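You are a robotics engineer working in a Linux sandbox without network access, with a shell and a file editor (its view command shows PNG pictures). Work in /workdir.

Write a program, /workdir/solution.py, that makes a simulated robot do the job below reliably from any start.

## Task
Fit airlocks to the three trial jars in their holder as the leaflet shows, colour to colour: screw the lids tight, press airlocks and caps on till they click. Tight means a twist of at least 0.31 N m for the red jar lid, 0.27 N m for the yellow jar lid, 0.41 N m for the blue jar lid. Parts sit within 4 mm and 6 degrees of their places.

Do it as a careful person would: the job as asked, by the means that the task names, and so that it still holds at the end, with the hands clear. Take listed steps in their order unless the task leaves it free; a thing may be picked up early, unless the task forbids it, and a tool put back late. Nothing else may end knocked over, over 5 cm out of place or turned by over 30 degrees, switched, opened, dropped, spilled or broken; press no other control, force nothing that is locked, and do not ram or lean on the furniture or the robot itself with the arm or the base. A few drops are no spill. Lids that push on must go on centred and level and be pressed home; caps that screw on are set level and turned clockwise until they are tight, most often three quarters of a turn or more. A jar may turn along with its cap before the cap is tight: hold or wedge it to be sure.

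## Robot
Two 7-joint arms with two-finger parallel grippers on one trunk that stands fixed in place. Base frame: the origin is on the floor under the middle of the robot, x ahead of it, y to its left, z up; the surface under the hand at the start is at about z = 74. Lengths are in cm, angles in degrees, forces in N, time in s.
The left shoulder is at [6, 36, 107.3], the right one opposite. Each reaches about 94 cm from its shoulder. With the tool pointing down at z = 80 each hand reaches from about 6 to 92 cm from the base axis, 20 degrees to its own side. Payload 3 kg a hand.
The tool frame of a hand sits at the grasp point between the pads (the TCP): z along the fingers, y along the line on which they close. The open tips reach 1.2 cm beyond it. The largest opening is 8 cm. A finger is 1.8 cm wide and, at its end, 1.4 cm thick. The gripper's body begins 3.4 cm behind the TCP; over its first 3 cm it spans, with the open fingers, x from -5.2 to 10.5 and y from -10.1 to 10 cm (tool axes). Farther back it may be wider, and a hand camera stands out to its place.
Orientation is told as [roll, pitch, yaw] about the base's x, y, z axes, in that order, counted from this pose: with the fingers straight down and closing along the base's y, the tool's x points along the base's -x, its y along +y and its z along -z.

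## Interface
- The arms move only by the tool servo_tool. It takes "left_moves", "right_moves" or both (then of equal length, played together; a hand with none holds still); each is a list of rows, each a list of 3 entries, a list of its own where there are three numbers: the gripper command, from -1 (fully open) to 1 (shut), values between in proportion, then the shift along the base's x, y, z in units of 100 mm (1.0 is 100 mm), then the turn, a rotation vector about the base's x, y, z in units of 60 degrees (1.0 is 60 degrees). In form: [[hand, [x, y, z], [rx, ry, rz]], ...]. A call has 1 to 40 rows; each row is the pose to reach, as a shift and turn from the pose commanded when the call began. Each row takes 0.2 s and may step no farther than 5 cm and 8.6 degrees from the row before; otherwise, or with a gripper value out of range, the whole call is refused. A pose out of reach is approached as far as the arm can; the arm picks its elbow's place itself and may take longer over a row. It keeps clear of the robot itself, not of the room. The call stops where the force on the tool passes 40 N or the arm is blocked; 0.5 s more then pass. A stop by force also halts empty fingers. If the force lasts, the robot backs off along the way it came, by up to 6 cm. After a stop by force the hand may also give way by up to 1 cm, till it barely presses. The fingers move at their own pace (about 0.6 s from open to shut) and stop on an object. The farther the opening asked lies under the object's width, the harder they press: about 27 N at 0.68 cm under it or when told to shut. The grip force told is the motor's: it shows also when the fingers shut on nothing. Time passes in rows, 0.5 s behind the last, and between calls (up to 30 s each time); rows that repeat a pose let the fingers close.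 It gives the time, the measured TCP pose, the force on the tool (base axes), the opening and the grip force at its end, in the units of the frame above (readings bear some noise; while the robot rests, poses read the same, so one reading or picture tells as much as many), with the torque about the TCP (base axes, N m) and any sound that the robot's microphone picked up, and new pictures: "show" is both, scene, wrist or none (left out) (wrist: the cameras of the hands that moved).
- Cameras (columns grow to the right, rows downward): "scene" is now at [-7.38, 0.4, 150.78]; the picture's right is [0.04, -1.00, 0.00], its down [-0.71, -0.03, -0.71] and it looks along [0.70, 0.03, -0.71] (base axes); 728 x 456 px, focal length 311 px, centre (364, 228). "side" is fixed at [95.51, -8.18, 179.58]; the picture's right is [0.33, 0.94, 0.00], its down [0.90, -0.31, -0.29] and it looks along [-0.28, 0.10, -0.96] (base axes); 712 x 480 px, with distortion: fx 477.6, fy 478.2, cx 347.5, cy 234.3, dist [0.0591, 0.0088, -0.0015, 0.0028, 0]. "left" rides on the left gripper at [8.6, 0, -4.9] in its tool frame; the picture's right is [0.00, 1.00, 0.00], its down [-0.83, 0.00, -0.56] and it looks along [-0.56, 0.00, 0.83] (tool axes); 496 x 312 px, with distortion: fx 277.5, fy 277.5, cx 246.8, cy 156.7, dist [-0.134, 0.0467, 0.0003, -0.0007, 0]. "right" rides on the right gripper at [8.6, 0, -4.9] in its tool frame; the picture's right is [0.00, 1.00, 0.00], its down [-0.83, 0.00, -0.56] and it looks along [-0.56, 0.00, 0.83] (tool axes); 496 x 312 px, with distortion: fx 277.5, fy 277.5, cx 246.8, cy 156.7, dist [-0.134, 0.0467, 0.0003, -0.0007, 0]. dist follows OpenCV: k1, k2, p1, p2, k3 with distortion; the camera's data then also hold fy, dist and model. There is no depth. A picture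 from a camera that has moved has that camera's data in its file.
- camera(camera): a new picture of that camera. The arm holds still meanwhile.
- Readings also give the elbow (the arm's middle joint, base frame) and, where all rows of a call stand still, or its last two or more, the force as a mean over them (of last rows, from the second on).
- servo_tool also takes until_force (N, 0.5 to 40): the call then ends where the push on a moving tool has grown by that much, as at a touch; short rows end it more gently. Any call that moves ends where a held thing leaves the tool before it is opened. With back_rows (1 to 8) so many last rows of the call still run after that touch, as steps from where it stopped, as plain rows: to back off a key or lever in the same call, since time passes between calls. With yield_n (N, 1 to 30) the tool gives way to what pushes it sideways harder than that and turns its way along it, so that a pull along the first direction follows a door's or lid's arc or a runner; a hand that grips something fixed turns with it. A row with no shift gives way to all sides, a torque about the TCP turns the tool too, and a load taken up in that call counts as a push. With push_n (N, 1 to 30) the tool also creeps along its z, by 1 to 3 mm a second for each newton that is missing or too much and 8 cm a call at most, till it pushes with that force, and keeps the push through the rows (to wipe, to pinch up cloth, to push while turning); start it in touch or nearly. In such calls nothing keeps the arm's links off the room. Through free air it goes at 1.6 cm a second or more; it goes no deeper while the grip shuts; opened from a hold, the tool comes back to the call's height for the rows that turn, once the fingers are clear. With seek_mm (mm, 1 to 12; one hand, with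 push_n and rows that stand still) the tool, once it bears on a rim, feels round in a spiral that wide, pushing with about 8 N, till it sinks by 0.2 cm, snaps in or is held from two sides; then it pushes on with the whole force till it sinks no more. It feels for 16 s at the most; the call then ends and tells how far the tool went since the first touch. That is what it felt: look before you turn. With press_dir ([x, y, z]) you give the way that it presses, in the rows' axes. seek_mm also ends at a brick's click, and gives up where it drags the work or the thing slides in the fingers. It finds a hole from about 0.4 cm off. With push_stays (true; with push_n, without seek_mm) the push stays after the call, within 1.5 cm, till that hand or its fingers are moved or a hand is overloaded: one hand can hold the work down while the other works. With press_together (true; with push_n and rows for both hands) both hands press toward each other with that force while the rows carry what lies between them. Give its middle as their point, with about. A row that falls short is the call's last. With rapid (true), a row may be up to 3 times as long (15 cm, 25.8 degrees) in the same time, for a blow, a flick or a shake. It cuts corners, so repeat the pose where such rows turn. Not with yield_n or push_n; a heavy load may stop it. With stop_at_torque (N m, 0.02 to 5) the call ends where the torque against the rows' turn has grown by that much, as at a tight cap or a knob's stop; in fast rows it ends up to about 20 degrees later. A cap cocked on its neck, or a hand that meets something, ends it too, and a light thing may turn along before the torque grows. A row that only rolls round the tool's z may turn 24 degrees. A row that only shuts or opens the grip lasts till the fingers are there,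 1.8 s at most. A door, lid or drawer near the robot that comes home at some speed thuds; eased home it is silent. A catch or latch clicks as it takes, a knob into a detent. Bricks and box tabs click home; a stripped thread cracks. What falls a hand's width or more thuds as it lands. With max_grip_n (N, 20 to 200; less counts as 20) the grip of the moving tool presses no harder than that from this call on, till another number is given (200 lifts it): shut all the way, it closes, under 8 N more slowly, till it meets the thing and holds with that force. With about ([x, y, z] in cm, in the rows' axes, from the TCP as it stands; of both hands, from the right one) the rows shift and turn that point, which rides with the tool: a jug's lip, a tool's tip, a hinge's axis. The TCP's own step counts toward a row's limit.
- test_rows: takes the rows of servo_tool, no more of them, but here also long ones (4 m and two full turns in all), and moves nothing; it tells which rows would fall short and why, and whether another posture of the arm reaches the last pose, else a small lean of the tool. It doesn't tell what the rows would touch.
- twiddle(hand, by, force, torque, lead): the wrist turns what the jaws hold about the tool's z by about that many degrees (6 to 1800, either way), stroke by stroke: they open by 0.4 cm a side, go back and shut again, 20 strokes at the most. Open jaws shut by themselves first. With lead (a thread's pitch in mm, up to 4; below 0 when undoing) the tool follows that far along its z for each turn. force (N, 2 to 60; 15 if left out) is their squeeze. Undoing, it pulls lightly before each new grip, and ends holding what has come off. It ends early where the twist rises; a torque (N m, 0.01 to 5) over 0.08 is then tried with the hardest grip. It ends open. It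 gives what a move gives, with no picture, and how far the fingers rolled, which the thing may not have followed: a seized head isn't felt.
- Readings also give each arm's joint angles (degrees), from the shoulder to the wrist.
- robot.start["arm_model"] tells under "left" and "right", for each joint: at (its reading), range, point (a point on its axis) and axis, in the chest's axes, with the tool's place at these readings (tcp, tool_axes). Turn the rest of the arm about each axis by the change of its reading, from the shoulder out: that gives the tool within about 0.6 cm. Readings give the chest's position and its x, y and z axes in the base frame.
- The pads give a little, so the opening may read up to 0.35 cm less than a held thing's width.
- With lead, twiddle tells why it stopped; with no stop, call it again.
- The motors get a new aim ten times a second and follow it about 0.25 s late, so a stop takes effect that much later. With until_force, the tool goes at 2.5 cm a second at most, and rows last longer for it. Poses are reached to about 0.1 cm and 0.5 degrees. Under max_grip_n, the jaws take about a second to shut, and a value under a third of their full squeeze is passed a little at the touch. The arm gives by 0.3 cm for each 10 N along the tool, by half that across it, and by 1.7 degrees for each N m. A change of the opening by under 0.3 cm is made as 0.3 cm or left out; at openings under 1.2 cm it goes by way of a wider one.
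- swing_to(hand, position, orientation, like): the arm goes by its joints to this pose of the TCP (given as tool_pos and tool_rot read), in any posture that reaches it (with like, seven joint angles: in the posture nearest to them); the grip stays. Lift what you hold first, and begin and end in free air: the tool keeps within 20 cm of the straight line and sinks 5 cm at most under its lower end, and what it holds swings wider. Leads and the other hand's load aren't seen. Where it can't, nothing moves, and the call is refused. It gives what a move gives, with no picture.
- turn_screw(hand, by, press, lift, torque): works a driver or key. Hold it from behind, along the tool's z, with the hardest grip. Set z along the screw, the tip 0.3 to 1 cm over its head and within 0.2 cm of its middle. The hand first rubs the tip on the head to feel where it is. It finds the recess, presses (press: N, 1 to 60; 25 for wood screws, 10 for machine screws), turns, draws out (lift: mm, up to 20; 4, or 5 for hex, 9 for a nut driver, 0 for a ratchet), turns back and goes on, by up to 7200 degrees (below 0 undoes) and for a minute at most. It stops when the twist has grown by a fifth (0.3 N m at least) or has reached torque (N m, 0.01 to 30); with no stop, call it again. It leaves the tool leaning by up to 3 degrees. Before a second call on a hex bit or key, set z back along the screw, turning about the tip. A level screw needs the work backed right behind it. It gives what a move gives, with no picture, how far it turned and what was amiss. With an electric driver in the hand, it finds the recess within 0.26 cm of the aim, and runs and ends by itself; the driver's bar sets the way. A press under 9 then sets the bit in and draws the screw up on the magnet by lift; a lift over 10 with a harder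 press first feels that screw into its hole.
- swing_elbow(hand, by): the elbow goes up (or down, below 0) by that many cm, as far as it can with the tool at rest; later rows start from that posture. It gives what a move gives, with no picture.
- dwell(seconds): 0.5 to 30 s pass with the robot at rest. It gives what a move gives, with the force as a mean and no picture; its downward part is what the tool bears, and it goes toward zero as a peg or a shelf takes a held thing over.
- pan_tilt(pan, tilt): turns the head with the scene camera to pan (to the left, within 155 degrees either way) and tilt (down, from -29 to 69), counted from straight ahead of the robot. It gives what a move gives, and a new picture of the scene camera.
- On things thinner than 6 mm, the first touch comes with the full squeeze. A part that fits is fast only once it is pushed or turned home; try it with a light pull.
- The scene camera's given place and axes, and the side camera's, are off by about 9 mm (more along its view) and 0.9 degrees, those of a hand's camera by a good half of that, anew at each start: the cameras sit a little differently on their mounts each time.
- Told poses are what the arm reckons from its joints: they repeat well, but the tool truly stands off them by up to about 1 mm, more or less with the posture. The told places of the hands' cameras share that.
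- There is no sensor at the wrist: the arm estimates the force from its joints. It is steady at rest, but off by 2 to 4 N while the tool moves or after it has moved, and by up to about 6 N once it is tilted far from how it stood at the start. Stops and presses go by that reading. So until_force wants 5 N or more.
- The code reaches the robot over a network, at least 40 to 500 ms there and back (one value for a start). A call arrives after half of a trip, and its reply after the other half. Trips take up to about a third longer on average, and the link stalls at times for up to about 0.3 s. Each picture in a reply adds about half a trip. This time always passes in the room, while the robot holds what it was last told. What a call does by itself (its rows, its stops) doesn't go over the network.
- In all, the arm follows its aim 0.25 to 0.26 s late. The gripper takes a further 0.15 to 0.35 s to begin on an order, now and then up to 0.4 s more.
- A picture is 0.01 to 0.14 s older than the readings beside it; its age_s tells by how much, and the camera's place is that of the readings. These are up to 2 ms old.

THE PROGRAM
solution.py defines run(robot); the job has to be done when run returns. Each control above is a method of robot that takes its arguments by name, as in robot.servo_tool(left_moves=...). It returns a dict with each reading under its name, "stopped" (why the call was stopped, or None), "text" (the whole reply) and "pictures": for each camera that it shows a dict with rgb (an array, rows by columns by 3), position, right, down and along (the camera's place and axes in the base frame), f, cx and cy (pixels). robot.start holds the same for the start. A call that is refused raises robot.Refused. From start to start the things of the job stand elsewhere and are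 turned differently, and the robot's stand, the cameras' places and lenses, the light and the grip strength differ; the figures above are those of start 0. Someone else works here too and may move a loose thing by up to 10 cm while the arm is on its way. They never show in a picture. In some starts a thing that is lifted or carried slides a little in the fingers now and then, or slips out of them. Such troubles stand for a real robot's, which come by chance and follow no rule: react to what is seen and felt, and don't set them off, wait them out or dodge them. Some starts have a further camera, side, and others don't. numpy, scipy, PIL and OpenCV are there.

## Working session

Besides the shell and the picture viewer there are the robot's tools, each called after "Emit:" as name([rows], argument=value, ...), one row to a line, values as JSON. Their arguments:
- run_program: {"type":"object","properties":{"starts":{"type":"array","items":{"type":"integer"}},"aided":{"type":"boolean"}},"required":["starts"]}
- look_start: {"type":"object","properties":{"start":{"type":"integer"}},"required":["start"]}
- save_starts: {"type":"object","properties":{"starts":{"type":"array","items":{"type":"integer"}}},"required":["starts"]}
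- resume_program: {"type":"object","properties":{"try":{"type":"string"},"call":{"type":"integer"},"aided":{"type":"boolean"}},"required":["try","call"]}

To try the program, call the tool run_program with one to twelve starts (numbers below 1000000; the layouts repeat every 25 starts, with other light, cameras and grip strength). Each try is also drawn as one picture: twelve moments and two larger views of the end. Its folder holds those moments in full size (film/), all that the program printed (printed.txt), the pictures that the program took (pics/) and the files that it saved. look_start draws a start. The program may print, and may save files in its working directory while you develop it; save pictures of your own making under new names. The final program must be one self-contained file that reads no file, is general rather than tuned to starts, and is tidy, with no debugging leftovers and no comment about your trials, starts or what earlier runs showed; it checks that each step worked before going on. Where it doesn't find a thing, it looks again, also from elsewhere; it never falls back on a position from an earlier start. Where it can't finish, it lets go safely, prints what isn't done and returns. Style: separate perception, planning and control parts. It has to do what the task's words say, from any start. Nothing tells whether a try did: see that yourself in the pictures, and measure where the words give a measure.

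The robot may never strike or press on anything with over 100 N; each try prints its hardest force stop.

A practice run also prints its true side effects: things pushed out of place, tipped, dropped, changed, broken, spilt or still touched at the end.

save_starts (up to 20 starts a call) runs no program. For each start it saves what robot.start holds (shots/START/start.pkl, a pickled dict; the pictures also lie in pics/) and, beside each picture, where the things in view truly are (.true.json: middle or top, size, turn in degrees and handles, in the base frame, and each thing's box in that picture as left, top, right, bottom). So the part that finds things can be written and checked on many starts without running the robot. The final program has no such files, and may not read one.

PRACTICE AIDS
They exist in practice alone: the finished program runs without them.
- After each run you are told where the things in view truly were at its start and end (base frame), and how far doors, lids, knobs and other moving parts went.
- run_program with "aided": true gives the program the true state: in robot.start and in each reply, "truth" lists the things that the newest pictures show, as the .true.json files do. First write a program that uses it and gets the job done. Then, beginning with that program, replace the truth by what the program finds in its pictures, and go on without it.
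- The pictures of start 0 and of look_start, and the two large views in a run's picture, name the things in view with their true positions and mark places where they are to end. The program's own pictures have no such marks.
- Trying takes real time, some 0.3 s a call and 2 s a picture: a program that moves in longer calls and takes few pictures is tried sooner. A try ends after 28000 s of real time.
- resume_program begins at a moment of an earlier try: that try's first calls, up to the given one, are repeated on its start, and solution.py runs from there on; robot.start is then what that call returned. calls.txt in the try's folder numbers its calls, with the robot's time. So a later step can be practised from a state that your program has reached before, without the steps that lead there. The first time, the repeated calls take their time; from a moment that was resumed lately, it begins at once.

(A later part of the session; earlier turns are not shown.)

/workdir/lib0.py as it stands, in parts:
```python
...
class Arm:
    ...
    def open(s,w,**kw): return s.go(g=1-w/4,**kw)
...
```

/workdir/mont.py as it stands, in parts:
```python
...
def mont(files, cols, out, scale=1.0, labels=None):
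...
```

```bash
cd /workdir; ls; ls runs; cat lib0.py kin.py
```

```text
cal0.py
cal_s0.pkl
cam0.py
ex1.py
kin.py
kt.py
lib0.py
mont.py
pics
prof.py
runs
shots
solution.py
start0
t1.py
tr.py
v
003_start0
004_start0
005_start0
006_start0
007_start0
008_start0
009_start0
010_start0
011_start0
012_start0
012_start1
012_start2
012_start3
013_start0
013_start1
013_start2
013_start20
013_start3
013_start5
import numpy as np, cv2, pickle
np.set_printoptions(suppress=True,linewidth=200)
from scipy.spatial.transform import Rotation as Rot
R0=np.diag([-1.,1.,-1.])
def rotm(rpy): return Rot.from_euler('xyz',rpy,degrees=True).as_matrix()@R0
def rpy(R): return Rot.from_matrix(R@R0).as_euler('xyz',degrees=True)
class Arm:
    def __init__(s,robot,side):
        s.r=robot; s.side=side; s.g=-1; s.upd(robot.start); s.cp=s.p.copy(); s.cR=s.R.copy()
    def upd(s,o):
        s.o=o; k=s.side+'_'
        s.p=np.array(o[k+'tool_pos'],float); s.R=rotm(o[k+'tool_rot']); s.w=o[k+'grip_width']; s.f=np.array(o[k+'wrist_force']); s.q=o[k+'joint angles']; s.m=np.array(o[k+'moment'])
    def rows(s,p,R,g,step=4.5,ang=8,hold=0):
        d=np.array(p,float)-s.cp; rv=Rot.from_matrix(R@s.cR.T).as_rotvec(degrees=True)
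        n=int(max(1,np.ceil(np.linalg.norm(d)/step),np.ceil(np.linalg.norm(rv)/ang)))
        return [[g,list(d*t/10),list(rv*t/60)] for t in list(np.arange(1,n+1)/n)+[1]*hold]
    def go(s,p=None,R=None,g=None,step=4.5,ang=8,hold=0,**kw):
        if p is None: p=s.cp
        if R is None: R=s.cR
        if g is not None: s.g=g
        rows=s.rows(p,R,s.g,step,ang,hold)
        o=s.r.servo_tool(**{s.side+'_moves':rows},**kw)
        s.upd(o)
        if o['stopped'] or np.linalg.norm(s.p-p)>1.0 or 'push_n' in kw:
            s.cp=s.p.copy(); s.cR=s.R.copy()
        else: s.cp=np.array(p,float); s.cR=R
        s.say(o)
        return o
    def say(s,o):
        s.upd(o)
        if s.verbose:
            ex={k[:30]:str(v)[:s.cut] for k,v in o.items() if not k.startswith(('left','right','chest','head','stopped in')) and k not in('text','truth','pictures','time_s') and v}
            print(s.side[0],o['time_s'],s.p,np.round(rpy(s.R),1),'w',s.w,o[s.side+'_grip_force'],'f',s.f,'m',s.m,ex or '',*[tt(o,n) for n in s.watch])
    def sync(s,o): s.say(o); s.cp=s.p.copy(); s.cR=s.R.copy()
    cut=90; verbose=True; watch=()
    def open(s,w,**kw): return s.go(g=1-w/4,**kw)
def save(name,pic):
    cv2.imwrite(name+'.png',pic['rgb'][:,:,::-1])
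def pose(az,tilt,flip=False):
    "tool leaning so that the fingers point toward azimuth az by tilt; camera behind/below unless flip"
    R=Rot.from_euler('z',az,degrees=True).as_matrix()@rotm([0,-tilt,0])
    return R@np.diag([-1.,-1,1]) if flip else R
def lookpose(target,dist,R):
    al=R@np.array([-0.5622,0,0.827]); return np.array(target)-al*dist-R@np.array([8.6,0,-4.9])
LOG=[]
def keep(o,cam,tag=''):
    LOG.append(dict(cam=cam,tag=tag,pic=o['pictures'][cam],o={k:v for k,v in o.items() if k not in('pictures','text')}))
def dump(): pickle.dump(LOG,open('log.pkl','wb'))

def th(o,n):
    return [t for t in o.get('truth',[]) if t['name']==n]
def tt(o,n):
    return ' '.join(f"| {n.split()[-1]} {t['centre']} y{t['yaw']:.0f} t{t['tilt']}" for t in th(o,n))

def Rz(a): return Rot.from_euler('z',a,degrees=True).as_matrix()
class Kinematics:
    """Forward and inverse kinematics of one arm, for many poses at once."""

    def __init__(self, start, side):
        model = start["arm_model"][side]
        chest = np.array(start["chest position"], float)
        axes = np.array(start["chest axes"], float).T
        self.zero = np.radians(model["at"])
        self.low, self.high = np.radians(model["range"]).T
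        self.points = np.array(model["point"]) @ axes.T + chest
        self.axes = unit(np.array(model["axis"]) @ axes.T)
        self.tcp = axes @ model["tcp"] + chest
        self.tool = orthonormal(axes @ np.array(model["tool_axes"]).T)
        self.cross = [np.cross(np.eye(3), a) for a in self.axes]

    def forward(self, q):
        """TCP, tool axes, and each joint's point and axis for joint angles q (n x 7)."""
        turn = np.atleast_2d(q) - self.zero
        rot = np.tile(np.eye(3), (len(turn), 1, 1))
        shift = np.zeros((len(turn), 3))
        points, axes = [], []
        for k, (point, axis, cross) in enumerate(zip(self.points, self.axes, self.cross)):
            points.append(rot @ point + shift)
            axes.append(rot @ axis)
            angle = turn[:, k, None, None]
            rot = rot @ (np.eye(3) + np.sin(angle) * cross + (1 - np.cos(angle)) * (cross @ cross))
            shift = points[-1] - rot @ point
        return rot @ self.tcp + shift, rot @ self.tool, np.stack(points, 1), np.stack(axes, 1)

    def margin(self, q):
        """Degrees left to the nearest joint stop."""
        return np.degrees(np.minimum(q - self.low, self.high - q).min(-1))

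    def strain(self, q):
        """How awkward a posture is: joints near their stops, the elbow swung far out."""
        room = np.degrees(np.minimum(q - self.low, self.high - q))
        return (np.clip(1 - room / 35, 0, None) ** 2).sum(-1) + 0.12 * q[..., 2] ** 2

    def track(self, q, pos, rot, steps=30, relax=True):
        """Joint angles near q that reach the poses, and whether they do."""
        q = np.array(q, float)
        for step in range(steps + 1):
            tcp, tool, points, axes = self.forward(q)
            error = np.c_[(pos - tcp) / 30, Rot.from_matrix(rot @ tool.transpose(0, 2, 1)).as_rotvec()]
            if step == steps:
                break
            jac = np.concatenate([np.cross(axes, tcp[:, None] - points) / 30, axes], 2)
            inverse = jac @ np.linalg.inv(jac.transpose(0, 2, 1) @ jac + 2e-3 * np.eye(6))
            move = (inverse @ error[..., None])[..., 0]
            if relax and step < steps - 5:
                zone = np.radians(35)
                ease = np.clip(1 - (q - self.low) / zone, 0, None) - np.clip(1 - (self.high - q) / zone, 0, None)
                ease[:, 2] -= 0.08 * q[:, 2]
                move += 0.6 * (ease - (inverse @ (jac.transpose(0, 2, 1) @ ease[..., None]))[..., 0])
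            move *= np.minimum(1, 0.5 / (np.abs(move).max(1, keepdims=True) + 1e-9))
            q = np.clip(q + move, self.low + 0.02, self.high - 0.02)
        return q, (np.linalg.norm(error[:, :3], axis=1) < 0.005) & (np.linalg.norm(error[:, 3:], axis=1) < 0.01)

    def solve(self, pos, rot):
        """The easiest posture for each pose, and its strain (infinite where out of reach)."""
        pos, rot = np.reshape(pos, (-1, 3)), np.reshape(rot, (-1, 3, 3))
        seeds = np.radians([[20, 30, 0, 95, 0, 55, roll] for roll in (-160, -45, 70)])
        n = len(pos)
        q, reached = self.track(np.repeat(seeds, n, 0), np.tile(pos, (3, 1)), np.tile(rot, (3, 1, 1)))
        strain = np.where(reached, self.strain(q), np.inf).reshape(3, n)
        best = strain.argmin(0)
        return q.reshape(3, n, 7)[best, np.arange(n)], strain[best, np.arange(n)]
```

```bash
cd /workdir; cat ex1.py cam0.py cal0.py tr.py mont.py kt.py prof.py
```

```text
import time
def unit(v): v=np.asarray(v,float); return v/np.linalg.norm(v,axis=-1,keepdims=True)
def orthonormal(m): u,_,vt=np.linalg.svd(m); return u@vt
def run(robot):
    t0=time.time()
    o=robot.start; h=th(o,'jar holder')
    hx,hy=h[0]['centre'][:2] if h else np.array(th(o,'straining cloth')[0]['centre'][:2])+[-3,51]
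    V=[(0,0,78.6,-60,-10,29),(0,0,78.6,0,-15,30),(15,-6,75,0,3,35),(0,0,78.6,70,10,31),(0,0,78.6,150,-25,31),(14,-30,75,170,-28,34),(18,-24,75,65,8,35),(20,-27,75,0,0,36),(-3,-28,75,0,-10,36)]
    keep(o,'scene','start')
    R=Arm(robot,'right'); R.verbose=False; R.go([48,hy-40,104])
    for side,s in(('left',-1),('right',1)):
        k=Kinematics(robot.start,side)
        for dx,dy,z,az,tilt,d in V:
            Rr=pose(s*az,tilt); p=lookpose([hx+dx,hy+s*dy,z],d,Rr); q,st=k.solve(p,Rr)
            if not np.isfinite(st[0]): print('unreach',side,dx,dy); continue
            t=o['time_s']; w=time.time()
            try: o=robot.swing_to(hand=side,position=list(p),orientation=list(rpy(Rr)),like=list(np.degrees(q[0])))
            except robot.Refused as e: print('refused',e); continue
            w1=time.time(); o['pictures']=robot.camera(camera=side)['pictures']; keep(o,side,'survey')
            LOG[-1]['info']=(o['time_s']-t,w1-w,time.time()-w1,np.degrees(q[0]),p)
    keep(robot.camera(camera='scene'),'scene','end')
    dump(); print('wall',time.time()-t0,o['time_s'])
import numpy as np, cv2, pickle
from scipy.spatial.transform import Rotation as Rot
from scipy.optimize import least_squares
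from lib0 import rotm
class View:
    def __init__(s,pic,x=np.zeros(6)):
        s.pic=pic; s.rgb=pic['rgb']; A=np.array([pic['right'],pic['down'],pic['along']]).T
        u,_,vt=np.linalg.svd(A); s.A0=u@vt; s.p0=np.array(pic['position'],float); s.set(x)
        s.K=np.array([[pic['f'],0,pic['cx']],[0,pic.get('fy',pic['f']),pic['cy']],[0,0,1]]); s.d=np.array(pic.get('dist',np.zeros(5)),float)
    def set(s,x): s.A=s.A0@Rot.from_rotvec(x[3:]).as_matrix(); s.p=s.p0+s.A0@x[:3]
    def proj(s,P):
        c=(np.atleast_2d(P)-s.p)@s.A; x=c[:,0]/c[:,2]; y=c[:,1]/c[:,2]; r=x*x+y*y; k1,k2,p1,p2,k3=s.d; f=1+r*(k1+r*(k2+r*k3))
        return np.c_[s.K[0,0]*(x*f+2*p1*x*y+p2*(r+2*x*x))+s.K[0,2]-.5, s.K[1,1]*(y*f+p1*(r+2*y*y)+2*p2*x*y)+s.K[1,2]-.5]
    def ray(s,uv):
        n=cv2.undistortPointsIter(np.array(uv,float).reshape(-1,1,2)+.5,s.K,s.d,None,None,(3,30,1e-9)).reshape(-1,2)
        r=np.c_[n,np.ones(len(n))]@s.A.T; return r/np.linalg.norm(r,axis=1)[:,None]
    def onz(s,uv,z):
        r=s.ray(uv); return s.p+r*((z-s.p[2])/r[:,2])[:,None]
def ortho(v,x0,x1,y0,y1,z,res=0.05):
    X,Y=np.meshgrid(np.arange(x1,x0,-res),np.arange(y1,y0,-res),indexing='ij')
    uv=v.proj(np.c_[X.ravel(),Y.ravel(),np.full(X.size,z)]).astype(np.float32).reshape(*X.shape,2)
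    return cv2.remap(v.rgb,uv[...,0],uv[...,1],cv2.INTER_CUBIC)
from cam0 import *
import sys
L=pickle.load(open('runs/004_start0/log.pkl','rb'))
dots={'red':np.array([60.2,15,78.6]),'yellow':np.array([60.2,6,78.6]),'blue':np.array([60.2,-3,78.6])}
def blob(v,P,col):
    res=0.04; im=ortho(v,P[0]-2.4,P[0]+2.4,P[1]-2.4,P[1]+2.4,P[2],res).astype(np.float32)
    r,g,b=[np.log(im[...,i]+5) for i in range(3)]
    s={'red':r-g,'yellow':g-b+ 2*(g-r),'blue':b-r}[col]
    hi=np.percentile(s,95); bg=np.median(s); 
    m=(s>(hi+bg)/2).astype(np.uint8); n,lab,st,ce=cv2.connectedComponentsWithStats(m)
    if n<2: return
    k=1+np.argmax(st[1:,4]); d=2*np.sqrt(st[k,4]/np.pi)*res
    if not 1.6<d<2.2 or abs(st[k,2]-st[k,3])>4: return
    Q=np.array([P[0]+2.4-ce[k,1]*res,P[1]+2.4-ce[k,0]*res,P[2]]); return v.proj(Q)[0],d
X={}
for cam in('right','left'):
    V=[View(l['pic']) for l in L if l['tag']=='cal' and l['cam']==cam]
    obs=[(v,k,blob(v,P,c)) for v in V for k,(c,P) in enumerate(dots.items())]; obs=[o for o in obs if o[2] is not None]
    def res(x):
        for v in V: v.set(x[:6])
        return np.concatenate([v.proj(x[6+3*k:9+3*k])[0]-b[0] for v,k,b in obs])
    r=least_squares(res,np.r_[np.zeros(6),np.concatenate(list(dots.values()))],loss='soft_l1')
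    print(cam,len(obs),np.round(r.x[:3],3),np.round(np.degrees(r.x[3:6]),2),np.round(r.x[6:],2),'rms',np.std(r.fun),np.mean([o[2][1] for o in obs]))
    print(np.round(r.fun,1)); print(np.sqrt(np.diag(np.linalg.inv(r.jac.T@r.jac)))[:9]*0.4)
    X[cam]=r.x[:6]
pickle.dump(X,open('cal_s0.pkl','wb'))
from mont import mont
ims=[]
for l in [L[0],L[10]]:
    v=View(l['pic'],X[l['cam']]); im=ortho(v,57,71,-10,22,78.6,0.025)[:,:,::-1].copy()
    for y in (15,6,-3): cv2.circle(im,(int((22-y)*40),int((71-64.5)*40)),int(3*40),(0,255,0),1)
    cv2.rectangle(im,(60,int(1.8*40)),(60+29*40,int(12.2*40)),(0,255,0),1); ims.append(im)
mont(ims,1,'v/a.png',0.8)
import json,os
def truth(i):
    T={}
    for c in ['side','scene','left','right']:
        f=f'shots/{i}/pics/000_{c}.true.json'
        if os.path.exists(f):
            for t in json.load(open(f))['things']:
                T[(t['name'],tuple(t['centre']))]=t
    return [T[k] for k in sorted(T)]
import sys, cv2, numpy as np
def mont(files, cols, out, scale=1.0, labels=None):
    ims=[cv2.imread(f) if isinstance(f,str) else f for f in files]
    ims=[i for i in ims if i is not None]
    if scale!=1: ims=[cv2.resize(i,None,fx=scale,fy=scale,interpolation=cv2.INTER_CUBIC if scale>1 else cv2.INTER_AREA) for i in ims]
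    h=max(i.shape[0] for i in ims); w=max(i.shape[1] for i in ims)
    rows=(len(ims)+cols-1)//cols
    M=np.zeros((rows*h,cols*w,3),np.uint8)
    for k,i in enumerate(ims):
        r,c=divmod(k,cols); M[r*h:r*h+i.shape[0],c*w:c*w+i.shape[1]]=i
        if labels: cv2.putText(M,str(labels[k]),(c*w+4,r*h+16),0,0.55,(0,255,0),2)
    cv2.imwrite(out,M)
if __name__=='__main__':
    fs=sys.argv[4:]
    mont(fs,int(sys.argv[2]),sys.argv[1],float(sys.argv[3]),[f.split('/')[-1] for f in fs])
from lib0 import *
def unit(v): v=np.asarray(v,float); return v/np.linalg.norm(v,axis=-1,keepdims=True)
def orthonormal(m): u,_,vt=np.linalg.svd(m); return u@vt
exec(open('kin.py').read())
st=pickle.load(open('shots/0/start.pkl','rb'))
K={s:Kinematics(st,s) for s in('left','right')}
from cam0 import *
from mont import mont
def axial(v,c,a,h,w,res):
    "picture on the plane through the axis facing the camera"
    a=np.array(a,float); c=np.array(c,float); s=np.cross(a,v.p-c); s/=np.linalg.norm(s)
    T,S=np.meshgrid(np.arange(h,-h,-res),np.arange(-w,w,res),indexing='ij')
    uv=v.proj(c+T.reshape(-1,1)*a+S.reshape(-1,1)*s).astype(np.float32).reshape(*T.shape,2)
    im=cv2.remap(v.rgb,uv[...,0],uv[...,1],cv2.INTER_CUBIC)[:,:,::-1].copy()
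    im=np.clip(im*1.4,0,255).astype(np.uint8)
    for t in np.arange(-int(h),int(h)+1):
        y=int((h-t)/res); cv2.line(im,(0,y),(10,y),(0,255,0),1); cv2.putText(im,str(t),(12,y+4),0,0.35,(0,255,0),1); cv2.circle(im,(int(w/res),y),1,(0,255,0),-1)
    for t in np.arange(-int(w),int(w)+1): x=int((w+t)/res); cv2.line(im,(x,0),(x,8),(0,255,0),1); cv2.circle(im,(x,int(h/res)),1,(0,255,0),-1)
    return im
if __name__=='__main__':
    L=pickle.load(open('runs/005_start0/log.pkl','rb')); X=pickle.load(open('cal_s0.pkl','rb'))
    V=[View(l['pic'],X[l['cam']]) for l in L]
    ims=[axial(V[0],[77.5,26,80.4],[0,0,1],7.5,4,0.025),axial(V[1],[77.5,26,80.4],[0,0,1],7.5,4,0.025),axial(V[3],[90.6,33.3,76.7],[1,0,0],7.5,4,0.025),
     axial(V[7],[94.2,-26.4,75.7],[0.087,.996,0],5,2.66,0.0166),axial(V[9],[78,-19,79.3],[0,0,1],5,2.66,0.0166)]
    mont(ims,5,'v/a.png')
    mont([V[i].rgb[::-1,::-1,::-1].copy() for i in (2,4,6,10,11,12)],3,'v/b.png',1.1)
```

View /workdir/start0/pics/000_scene.png

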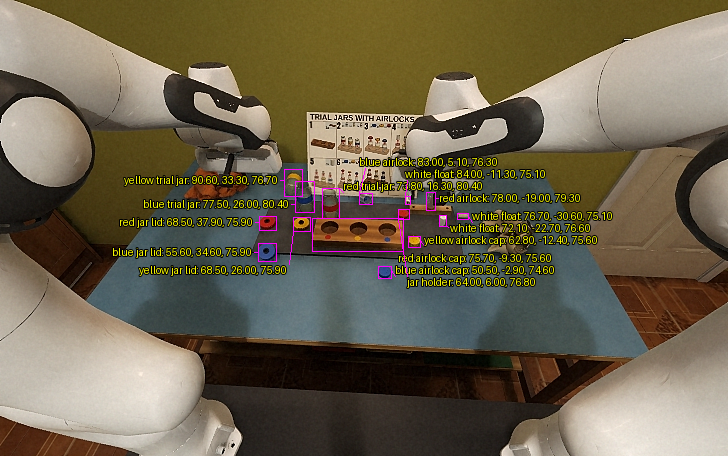

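```bash
cd /workdir; cat > t1.py <<'E'
import pickle,cv2,numpy as np
from mont import mont
L=pickle.load(open('runs/013_start1/log.pkl','rb'))
ims=[l['pic']['rgb'][:,:,::-1].copy() for l in L if l['cam']!='scene']
mont(ims[:9]+ims[11:12]+ims[14:18],4,'v/a.png',0.9,list(range(20)))
print([ (round(l['info'][0],1)) for l in L if 'info' in l])
E
python t1.py; ls v pics | head -50
```

```text
[5.5, 2.3, 1.4, 2.9, 1.9, 2.5, 2.7, 2.8, 1.7, 3.0, 2.1, 2.2, 2.7, 2.0, 1.9, 2.5, 2.8, 1.8]
pics:

v:
a.png
b.png
scene0.png
scene18.png
scene9.png
```

View /workdir/v/a.png

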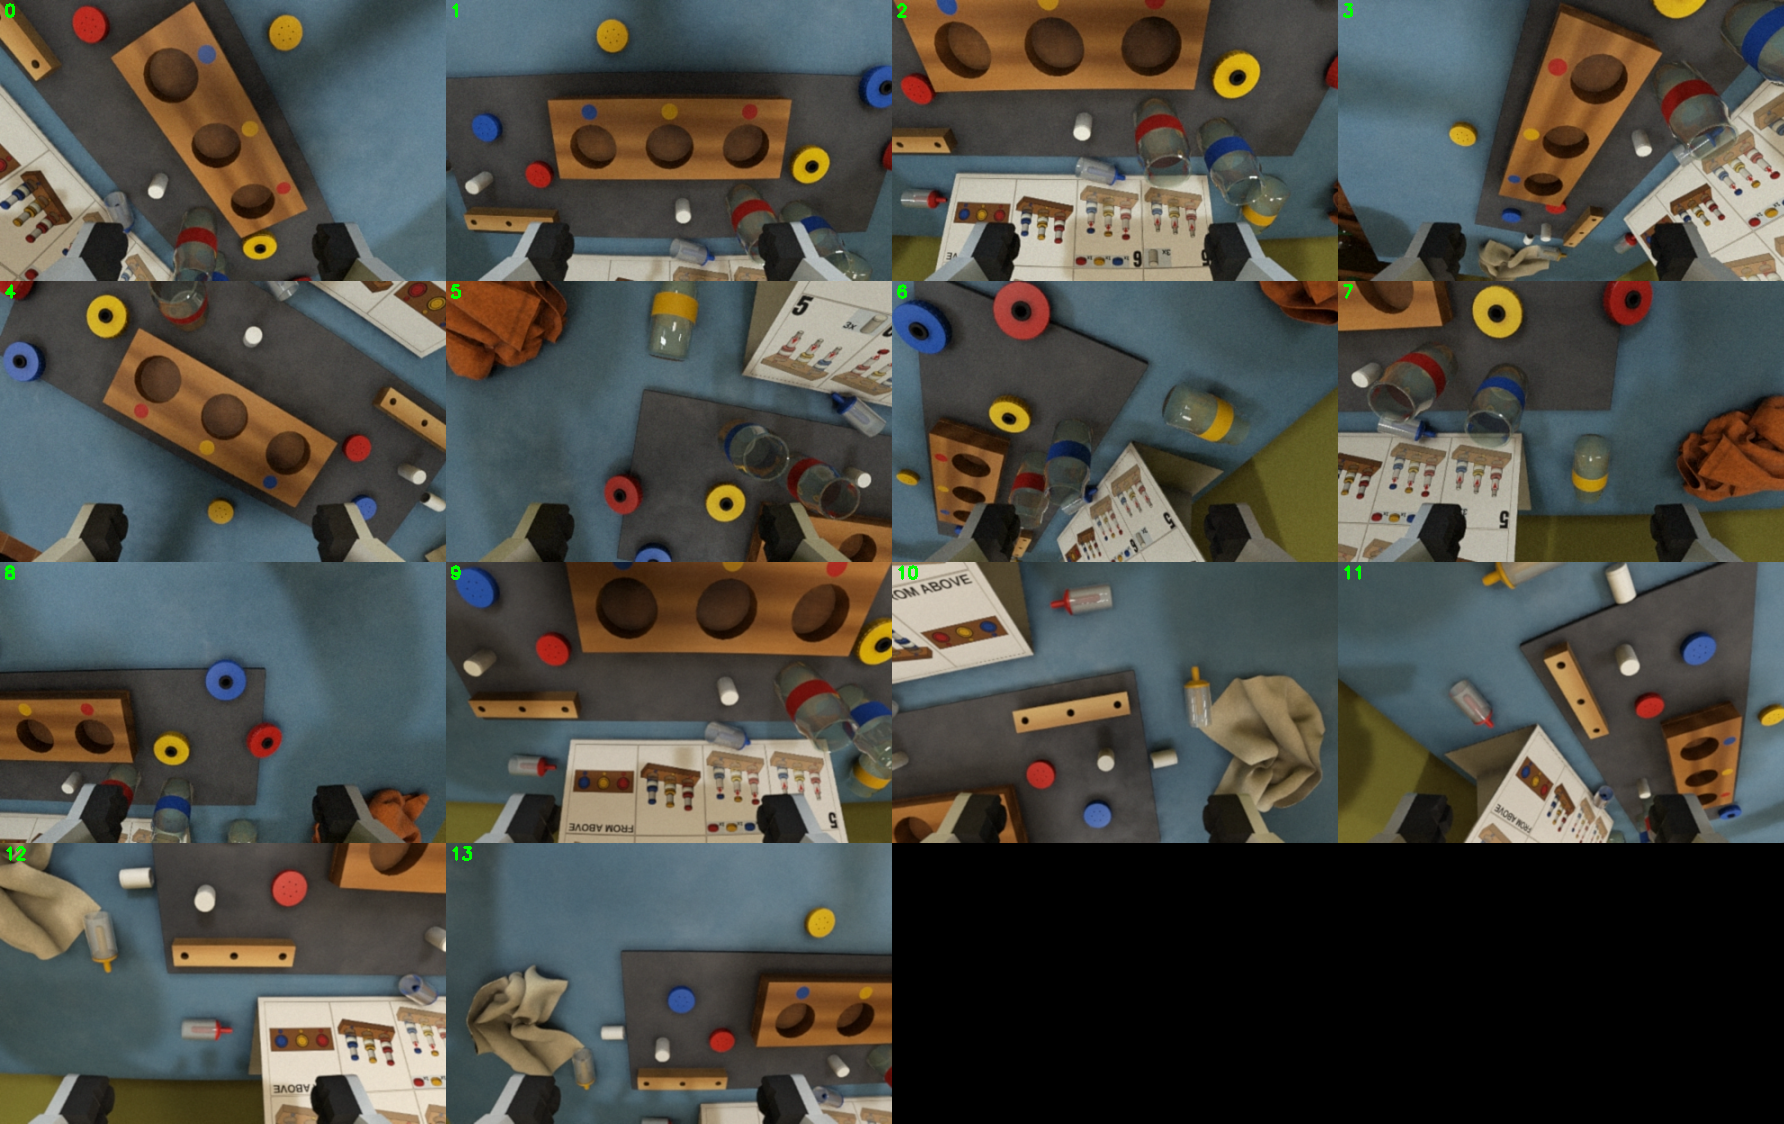

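```bash
cd /workdir; cat > t1.py <<'E'
import pickle,cv2,numpy as np
from mont import mont
L=pickle.load(open('runs/005_start0/log.pkl','rb'))
print([(l['cam'],l['tag']) for l in L])
import glob
print(glob.glob('runs/003_start0/pics/*png'))
ims=[cv2.imread(f) for f in sorted(glob.glob('runs/003_start0/pics/*png'))]
mont(ims,3,'v/a.png',1.0,list(range(20)))
E
python t1.py; cat runs/008_start0/calls.txt | head -60; cat runs/011_start0/printed.txt | head -60
```

```text
[('left', 'jar'), ('left', 'jar'), ('left', 'jar'), ('left', 'ljar'), ('left', 'lid'), ('left', 'lid'), ('left', 'lid'), ('right', 'air'), ('right', 'air'), ('right', 'air'), ('right', 'air'), ('right', 'float'), ('right', 'cap')]
['runs/003_start0/pics/001_right.png', 'runs/003_start0/pics/005_right.png', 'runs/003_start0/pics/000_scene.png', 'runs/003_start0/pics/003_right.png', 'runs/003_start0/pics/015_right.png', 'runs/003_start0/pics/000_left.png', 'runs/003_start0/pics/020_left.png', 'runs/003_start0/pics/011_right.png', 'runs/003_start0/pics/018_left.png', 'runs/003_start0/pics/000_right.png', 'runs/003_start0/pics/017_left.png', 'runs/003_start0/pics/002_right.png', 'runs/003_start0/pics/009_right.png', 'runs/003_start0/pics/014_right.png', 'runs/003_start0/pics/007_right.png', 'runs/003_start0/pics/006_right.png', 'runs/003_start0/pics/013_right.png', 'runs/003_start0/pics/010_right.png', 'runs/003_start0/pics/000_side.png']
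1 1.8 s servo_tool
2 4.5 s servo_tool
3 6.9 s servo_tool
4 9.1 s servo_tool
5 10.6 s servo_tool
6 12.2 s servo_tool
7 16.2 s servo_tool
8 17.8 s servo_tool
9 19.3 s servo_tool
10 21.9 s servo_tool
11 24.4 s servo_tool
12 26.5 s servo_tool
13 28.2 s servo_tool
14 30.9 s servo_tool
15 32.1 s servo_tool
16 34.3 s servo_tool
17 35.9 s servo_tool
18 37.6 s servo_tool
19 39.2 s servo_tool
20 40.9 s servo_tool
21 42.6 s servo_tool
22 44.2 s servo_tool
23 45.9 s servo_tool
24 47.5 s servo_tool
25 49.3 s servo_tool
26 51.4 s servo_tool
27 55.8 s servo_tool
28 60.1 s servo_tool
29 62.2 s servo_tool
30 64.5 s servo_tool
31 67.0 s servo_tool
32 69.2 s servo_tool
33 71.5 s servo_tool
34 73.8 s servo_tool
35 76.0 s servo_tool
36 78.3 s servo_tool
37 80.8 s servo_tool
38 83.2 s servo_tool
39 85.5 s servo_tool
40 87.8 s servo_tool
41 90.2 s servo_tool
42 92.7 s servo_tool
43 95.0 s servo_tool
44 97.2 s servo_tool
45 99.5 s servo_tool
46 101.9 s servo_tool
47 104.2 s servo_tool
48 106.2 s servo_tool
49 110.7 s servo_tool
50 115.0 s servo_tool
51 117.4 s servo_tool
52 119.2 s servo_tool
53 121.1 s servo_tool
54 123.0 s servo_tool
55 124.8 s servo_tool
56 126.7 s servo_tool
57 128.6 s servo_tool
58 130.5 s servo_tool
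59 132.4 s servo_tool
60 134.2 s servo_tool
l 120.5 [64.84 15.35 86.16] [ 0.2 -0.6 39.9] w 5.4 27.6 f [-3.3  2.3 14.7] m [-0.11 -0.2   0.09]  | jar [64.8, 15.4, 81.4] y119 t0 | lid [64.9, 15.3, 86.6] y-155 t0 | holder [64.0, 6.0, 76.8] y-90 t0
l 121.8 [64.9  15.31 86.18] [ 0.8 -1.4 39.7] w 5.4 27.1 f [-2.7  4.2 15. ] m [-0.08 -0.28  0.06]  | jar [64.9, 15.3, 81.4] y119 t1 | lid [64.9, 15.3, 86.6] y-156 t1 | holder [64.0, 6.0, 76.8] y-90 t0
l 123.2 [64.91 15.12 86.23] [ 1.7 -2.2 39.6] w 5.4 27.1 f [-1.6  6.5 14.9] m [ 0.04 -0.18  0.09]  | jar [64.9, 15.3, 81.5] y119 t2 | lid [64.9, 15.1, 86.6] y-156 t2 | holder [64.0, 6.0, 76.8] y-90 t0
l 124.4 [64.91 15.01 86.22] [ 2.5 -2.7 39.6] w 5.4 27.4 f [-0.9  5.7 16.5] m [ 0.05 -0.19  0.16]  | jar [64.9, 15.2, 81.5] y119 t3 | lid [64.9, 15.0, 86.7] y-156 t3 | holder [64.0, 6.0, 76.8] y-90 t0
l 125.7 [64.93 14.89 86.26] [ 3.3 -3.6 39.7] w 5.4 27.1 f [ 0.1  6.  16.5] m [ 0.08 -0.19  0.18]  | jar [64.9, 15.2, 81.5] y119 t4 | lid [64.9, 14.8, 86.7] y-155 t4 | holder [64.0, 6.0, 76.8] y-90 t0
l 126.9 [64.92 14.73 86.31] [ 4.1 -4.1 39.8] w 5.4 26.8 f [ 0.1  6.2 15.2] m [ 0.14 -0.14  0.16]  | jar [64.9, 15.1, 81.6] y119 t5 | lid [65.0, 14.7, 86.7] y-155 t5 | holder [64.0, 6.0, 76.8] y-90 t0
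l 128.2 [64.9  14.56 86.33] [ 5.  -5.2 39.9] w 5.4 27.5 f [-0.2  6.1 16.3] m [0.13 0.04 0.13]  | jar [64.9, 15.0, 81.6] y120 t6 | lid [64.9, 14.5, 86.8] y-155 t6 | holder [64.0, 6.0, 76.8] y-90 t0
l 129.4 [64.94 14.43 86.35] [ 5.8 -5.5 39.8] w 5.4 27.0 f [-0.8  6.5 16.7] m [0.24 0.03 0.12]  | jar [64.9, 15.0, 81.6] y120 t7 | lid [64.9, 14.4, 86.8] y-155 t7 | holder [64.0, 6.0, 76.8] y-90 t0
l 131.7 [64.91 14.28 86.37] [ 7.4 -3.6 20. ] w 5.4 26.8 f [-0.1  2.6 14.3] m [ 0.17 -0.1   0.28]  | jar [65.0, 14.9, 81.7] y107 t8 | lid [64.9, 14.2, 86.8] y-175 t8 | holder [64.0, 6.0, 76.8] y-90 t0
l 134.0 [64.93 14.23 86.37] [ 8.5 -0.6  0.1] w 5.4 26.9 f [-0.2  1.9 15. ] m [ 0.14 -0.09  0.24]  | jar [65.0, 14.9, 81.7] y88 t8 | lid [65.0, 14.2, 86.8] y165 t8 | holder [64.0, 6.0, 76.8] y-90 t0
l 136.2 [64.91 14.22 86.37] [  8.1   2.2 -19.7] w 5.4 27.2 f [-0.6  2.4 15.9] m [ 0.29 -0.05  0.29]  | jar [65.0, 14.9, 81.7] y68 t9 | lid [64.9, 14.1, 86.8] y146 t9 | holder [64.0, 6.0, 76.8] y-90 t0
l 137.5 [64.96 14.14 86.36] [  8.5   2.5 -19.8] w 5.4 26.9 f [-0.4  3.7 16.8] m [0.21 0.05 0.14]  | jar [65.0, 14.9, 81.7] y68 t9 | lid [65.0, 14.1, 86.8] y145 t9 | holder [64.0, 6.0, 76.8] y-90 t0
l 139.8 [64.93 14.05 86.37] [  7.4   5.3 -39.6] w 5.4 26.8 f [-0.7  2.7 15.6] m [ 0.13 -0.21  0.15]  | jar [65.0, 14.9, 81.7] y48 t10 | lid [65.0, 14.0, 86.8] y126 t10 | holder [64.0, 6.0, 76.8] y-90 t0
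l 142.0 [64.92 14.01 86.36] [  5.3   7.4 -59.1] w 5.4 26.7 f [ 1.6  1.8 14.7] m [ 0.05 -0.05  0.26]  | jar [65.0, 14.8, 81.7] y34 t10 | lid [64.9, 13.9, 86.8] y106 t10 | holder [64.0, 6.0, 76.8] y-90 t0
l wall 57.90851593017578
```

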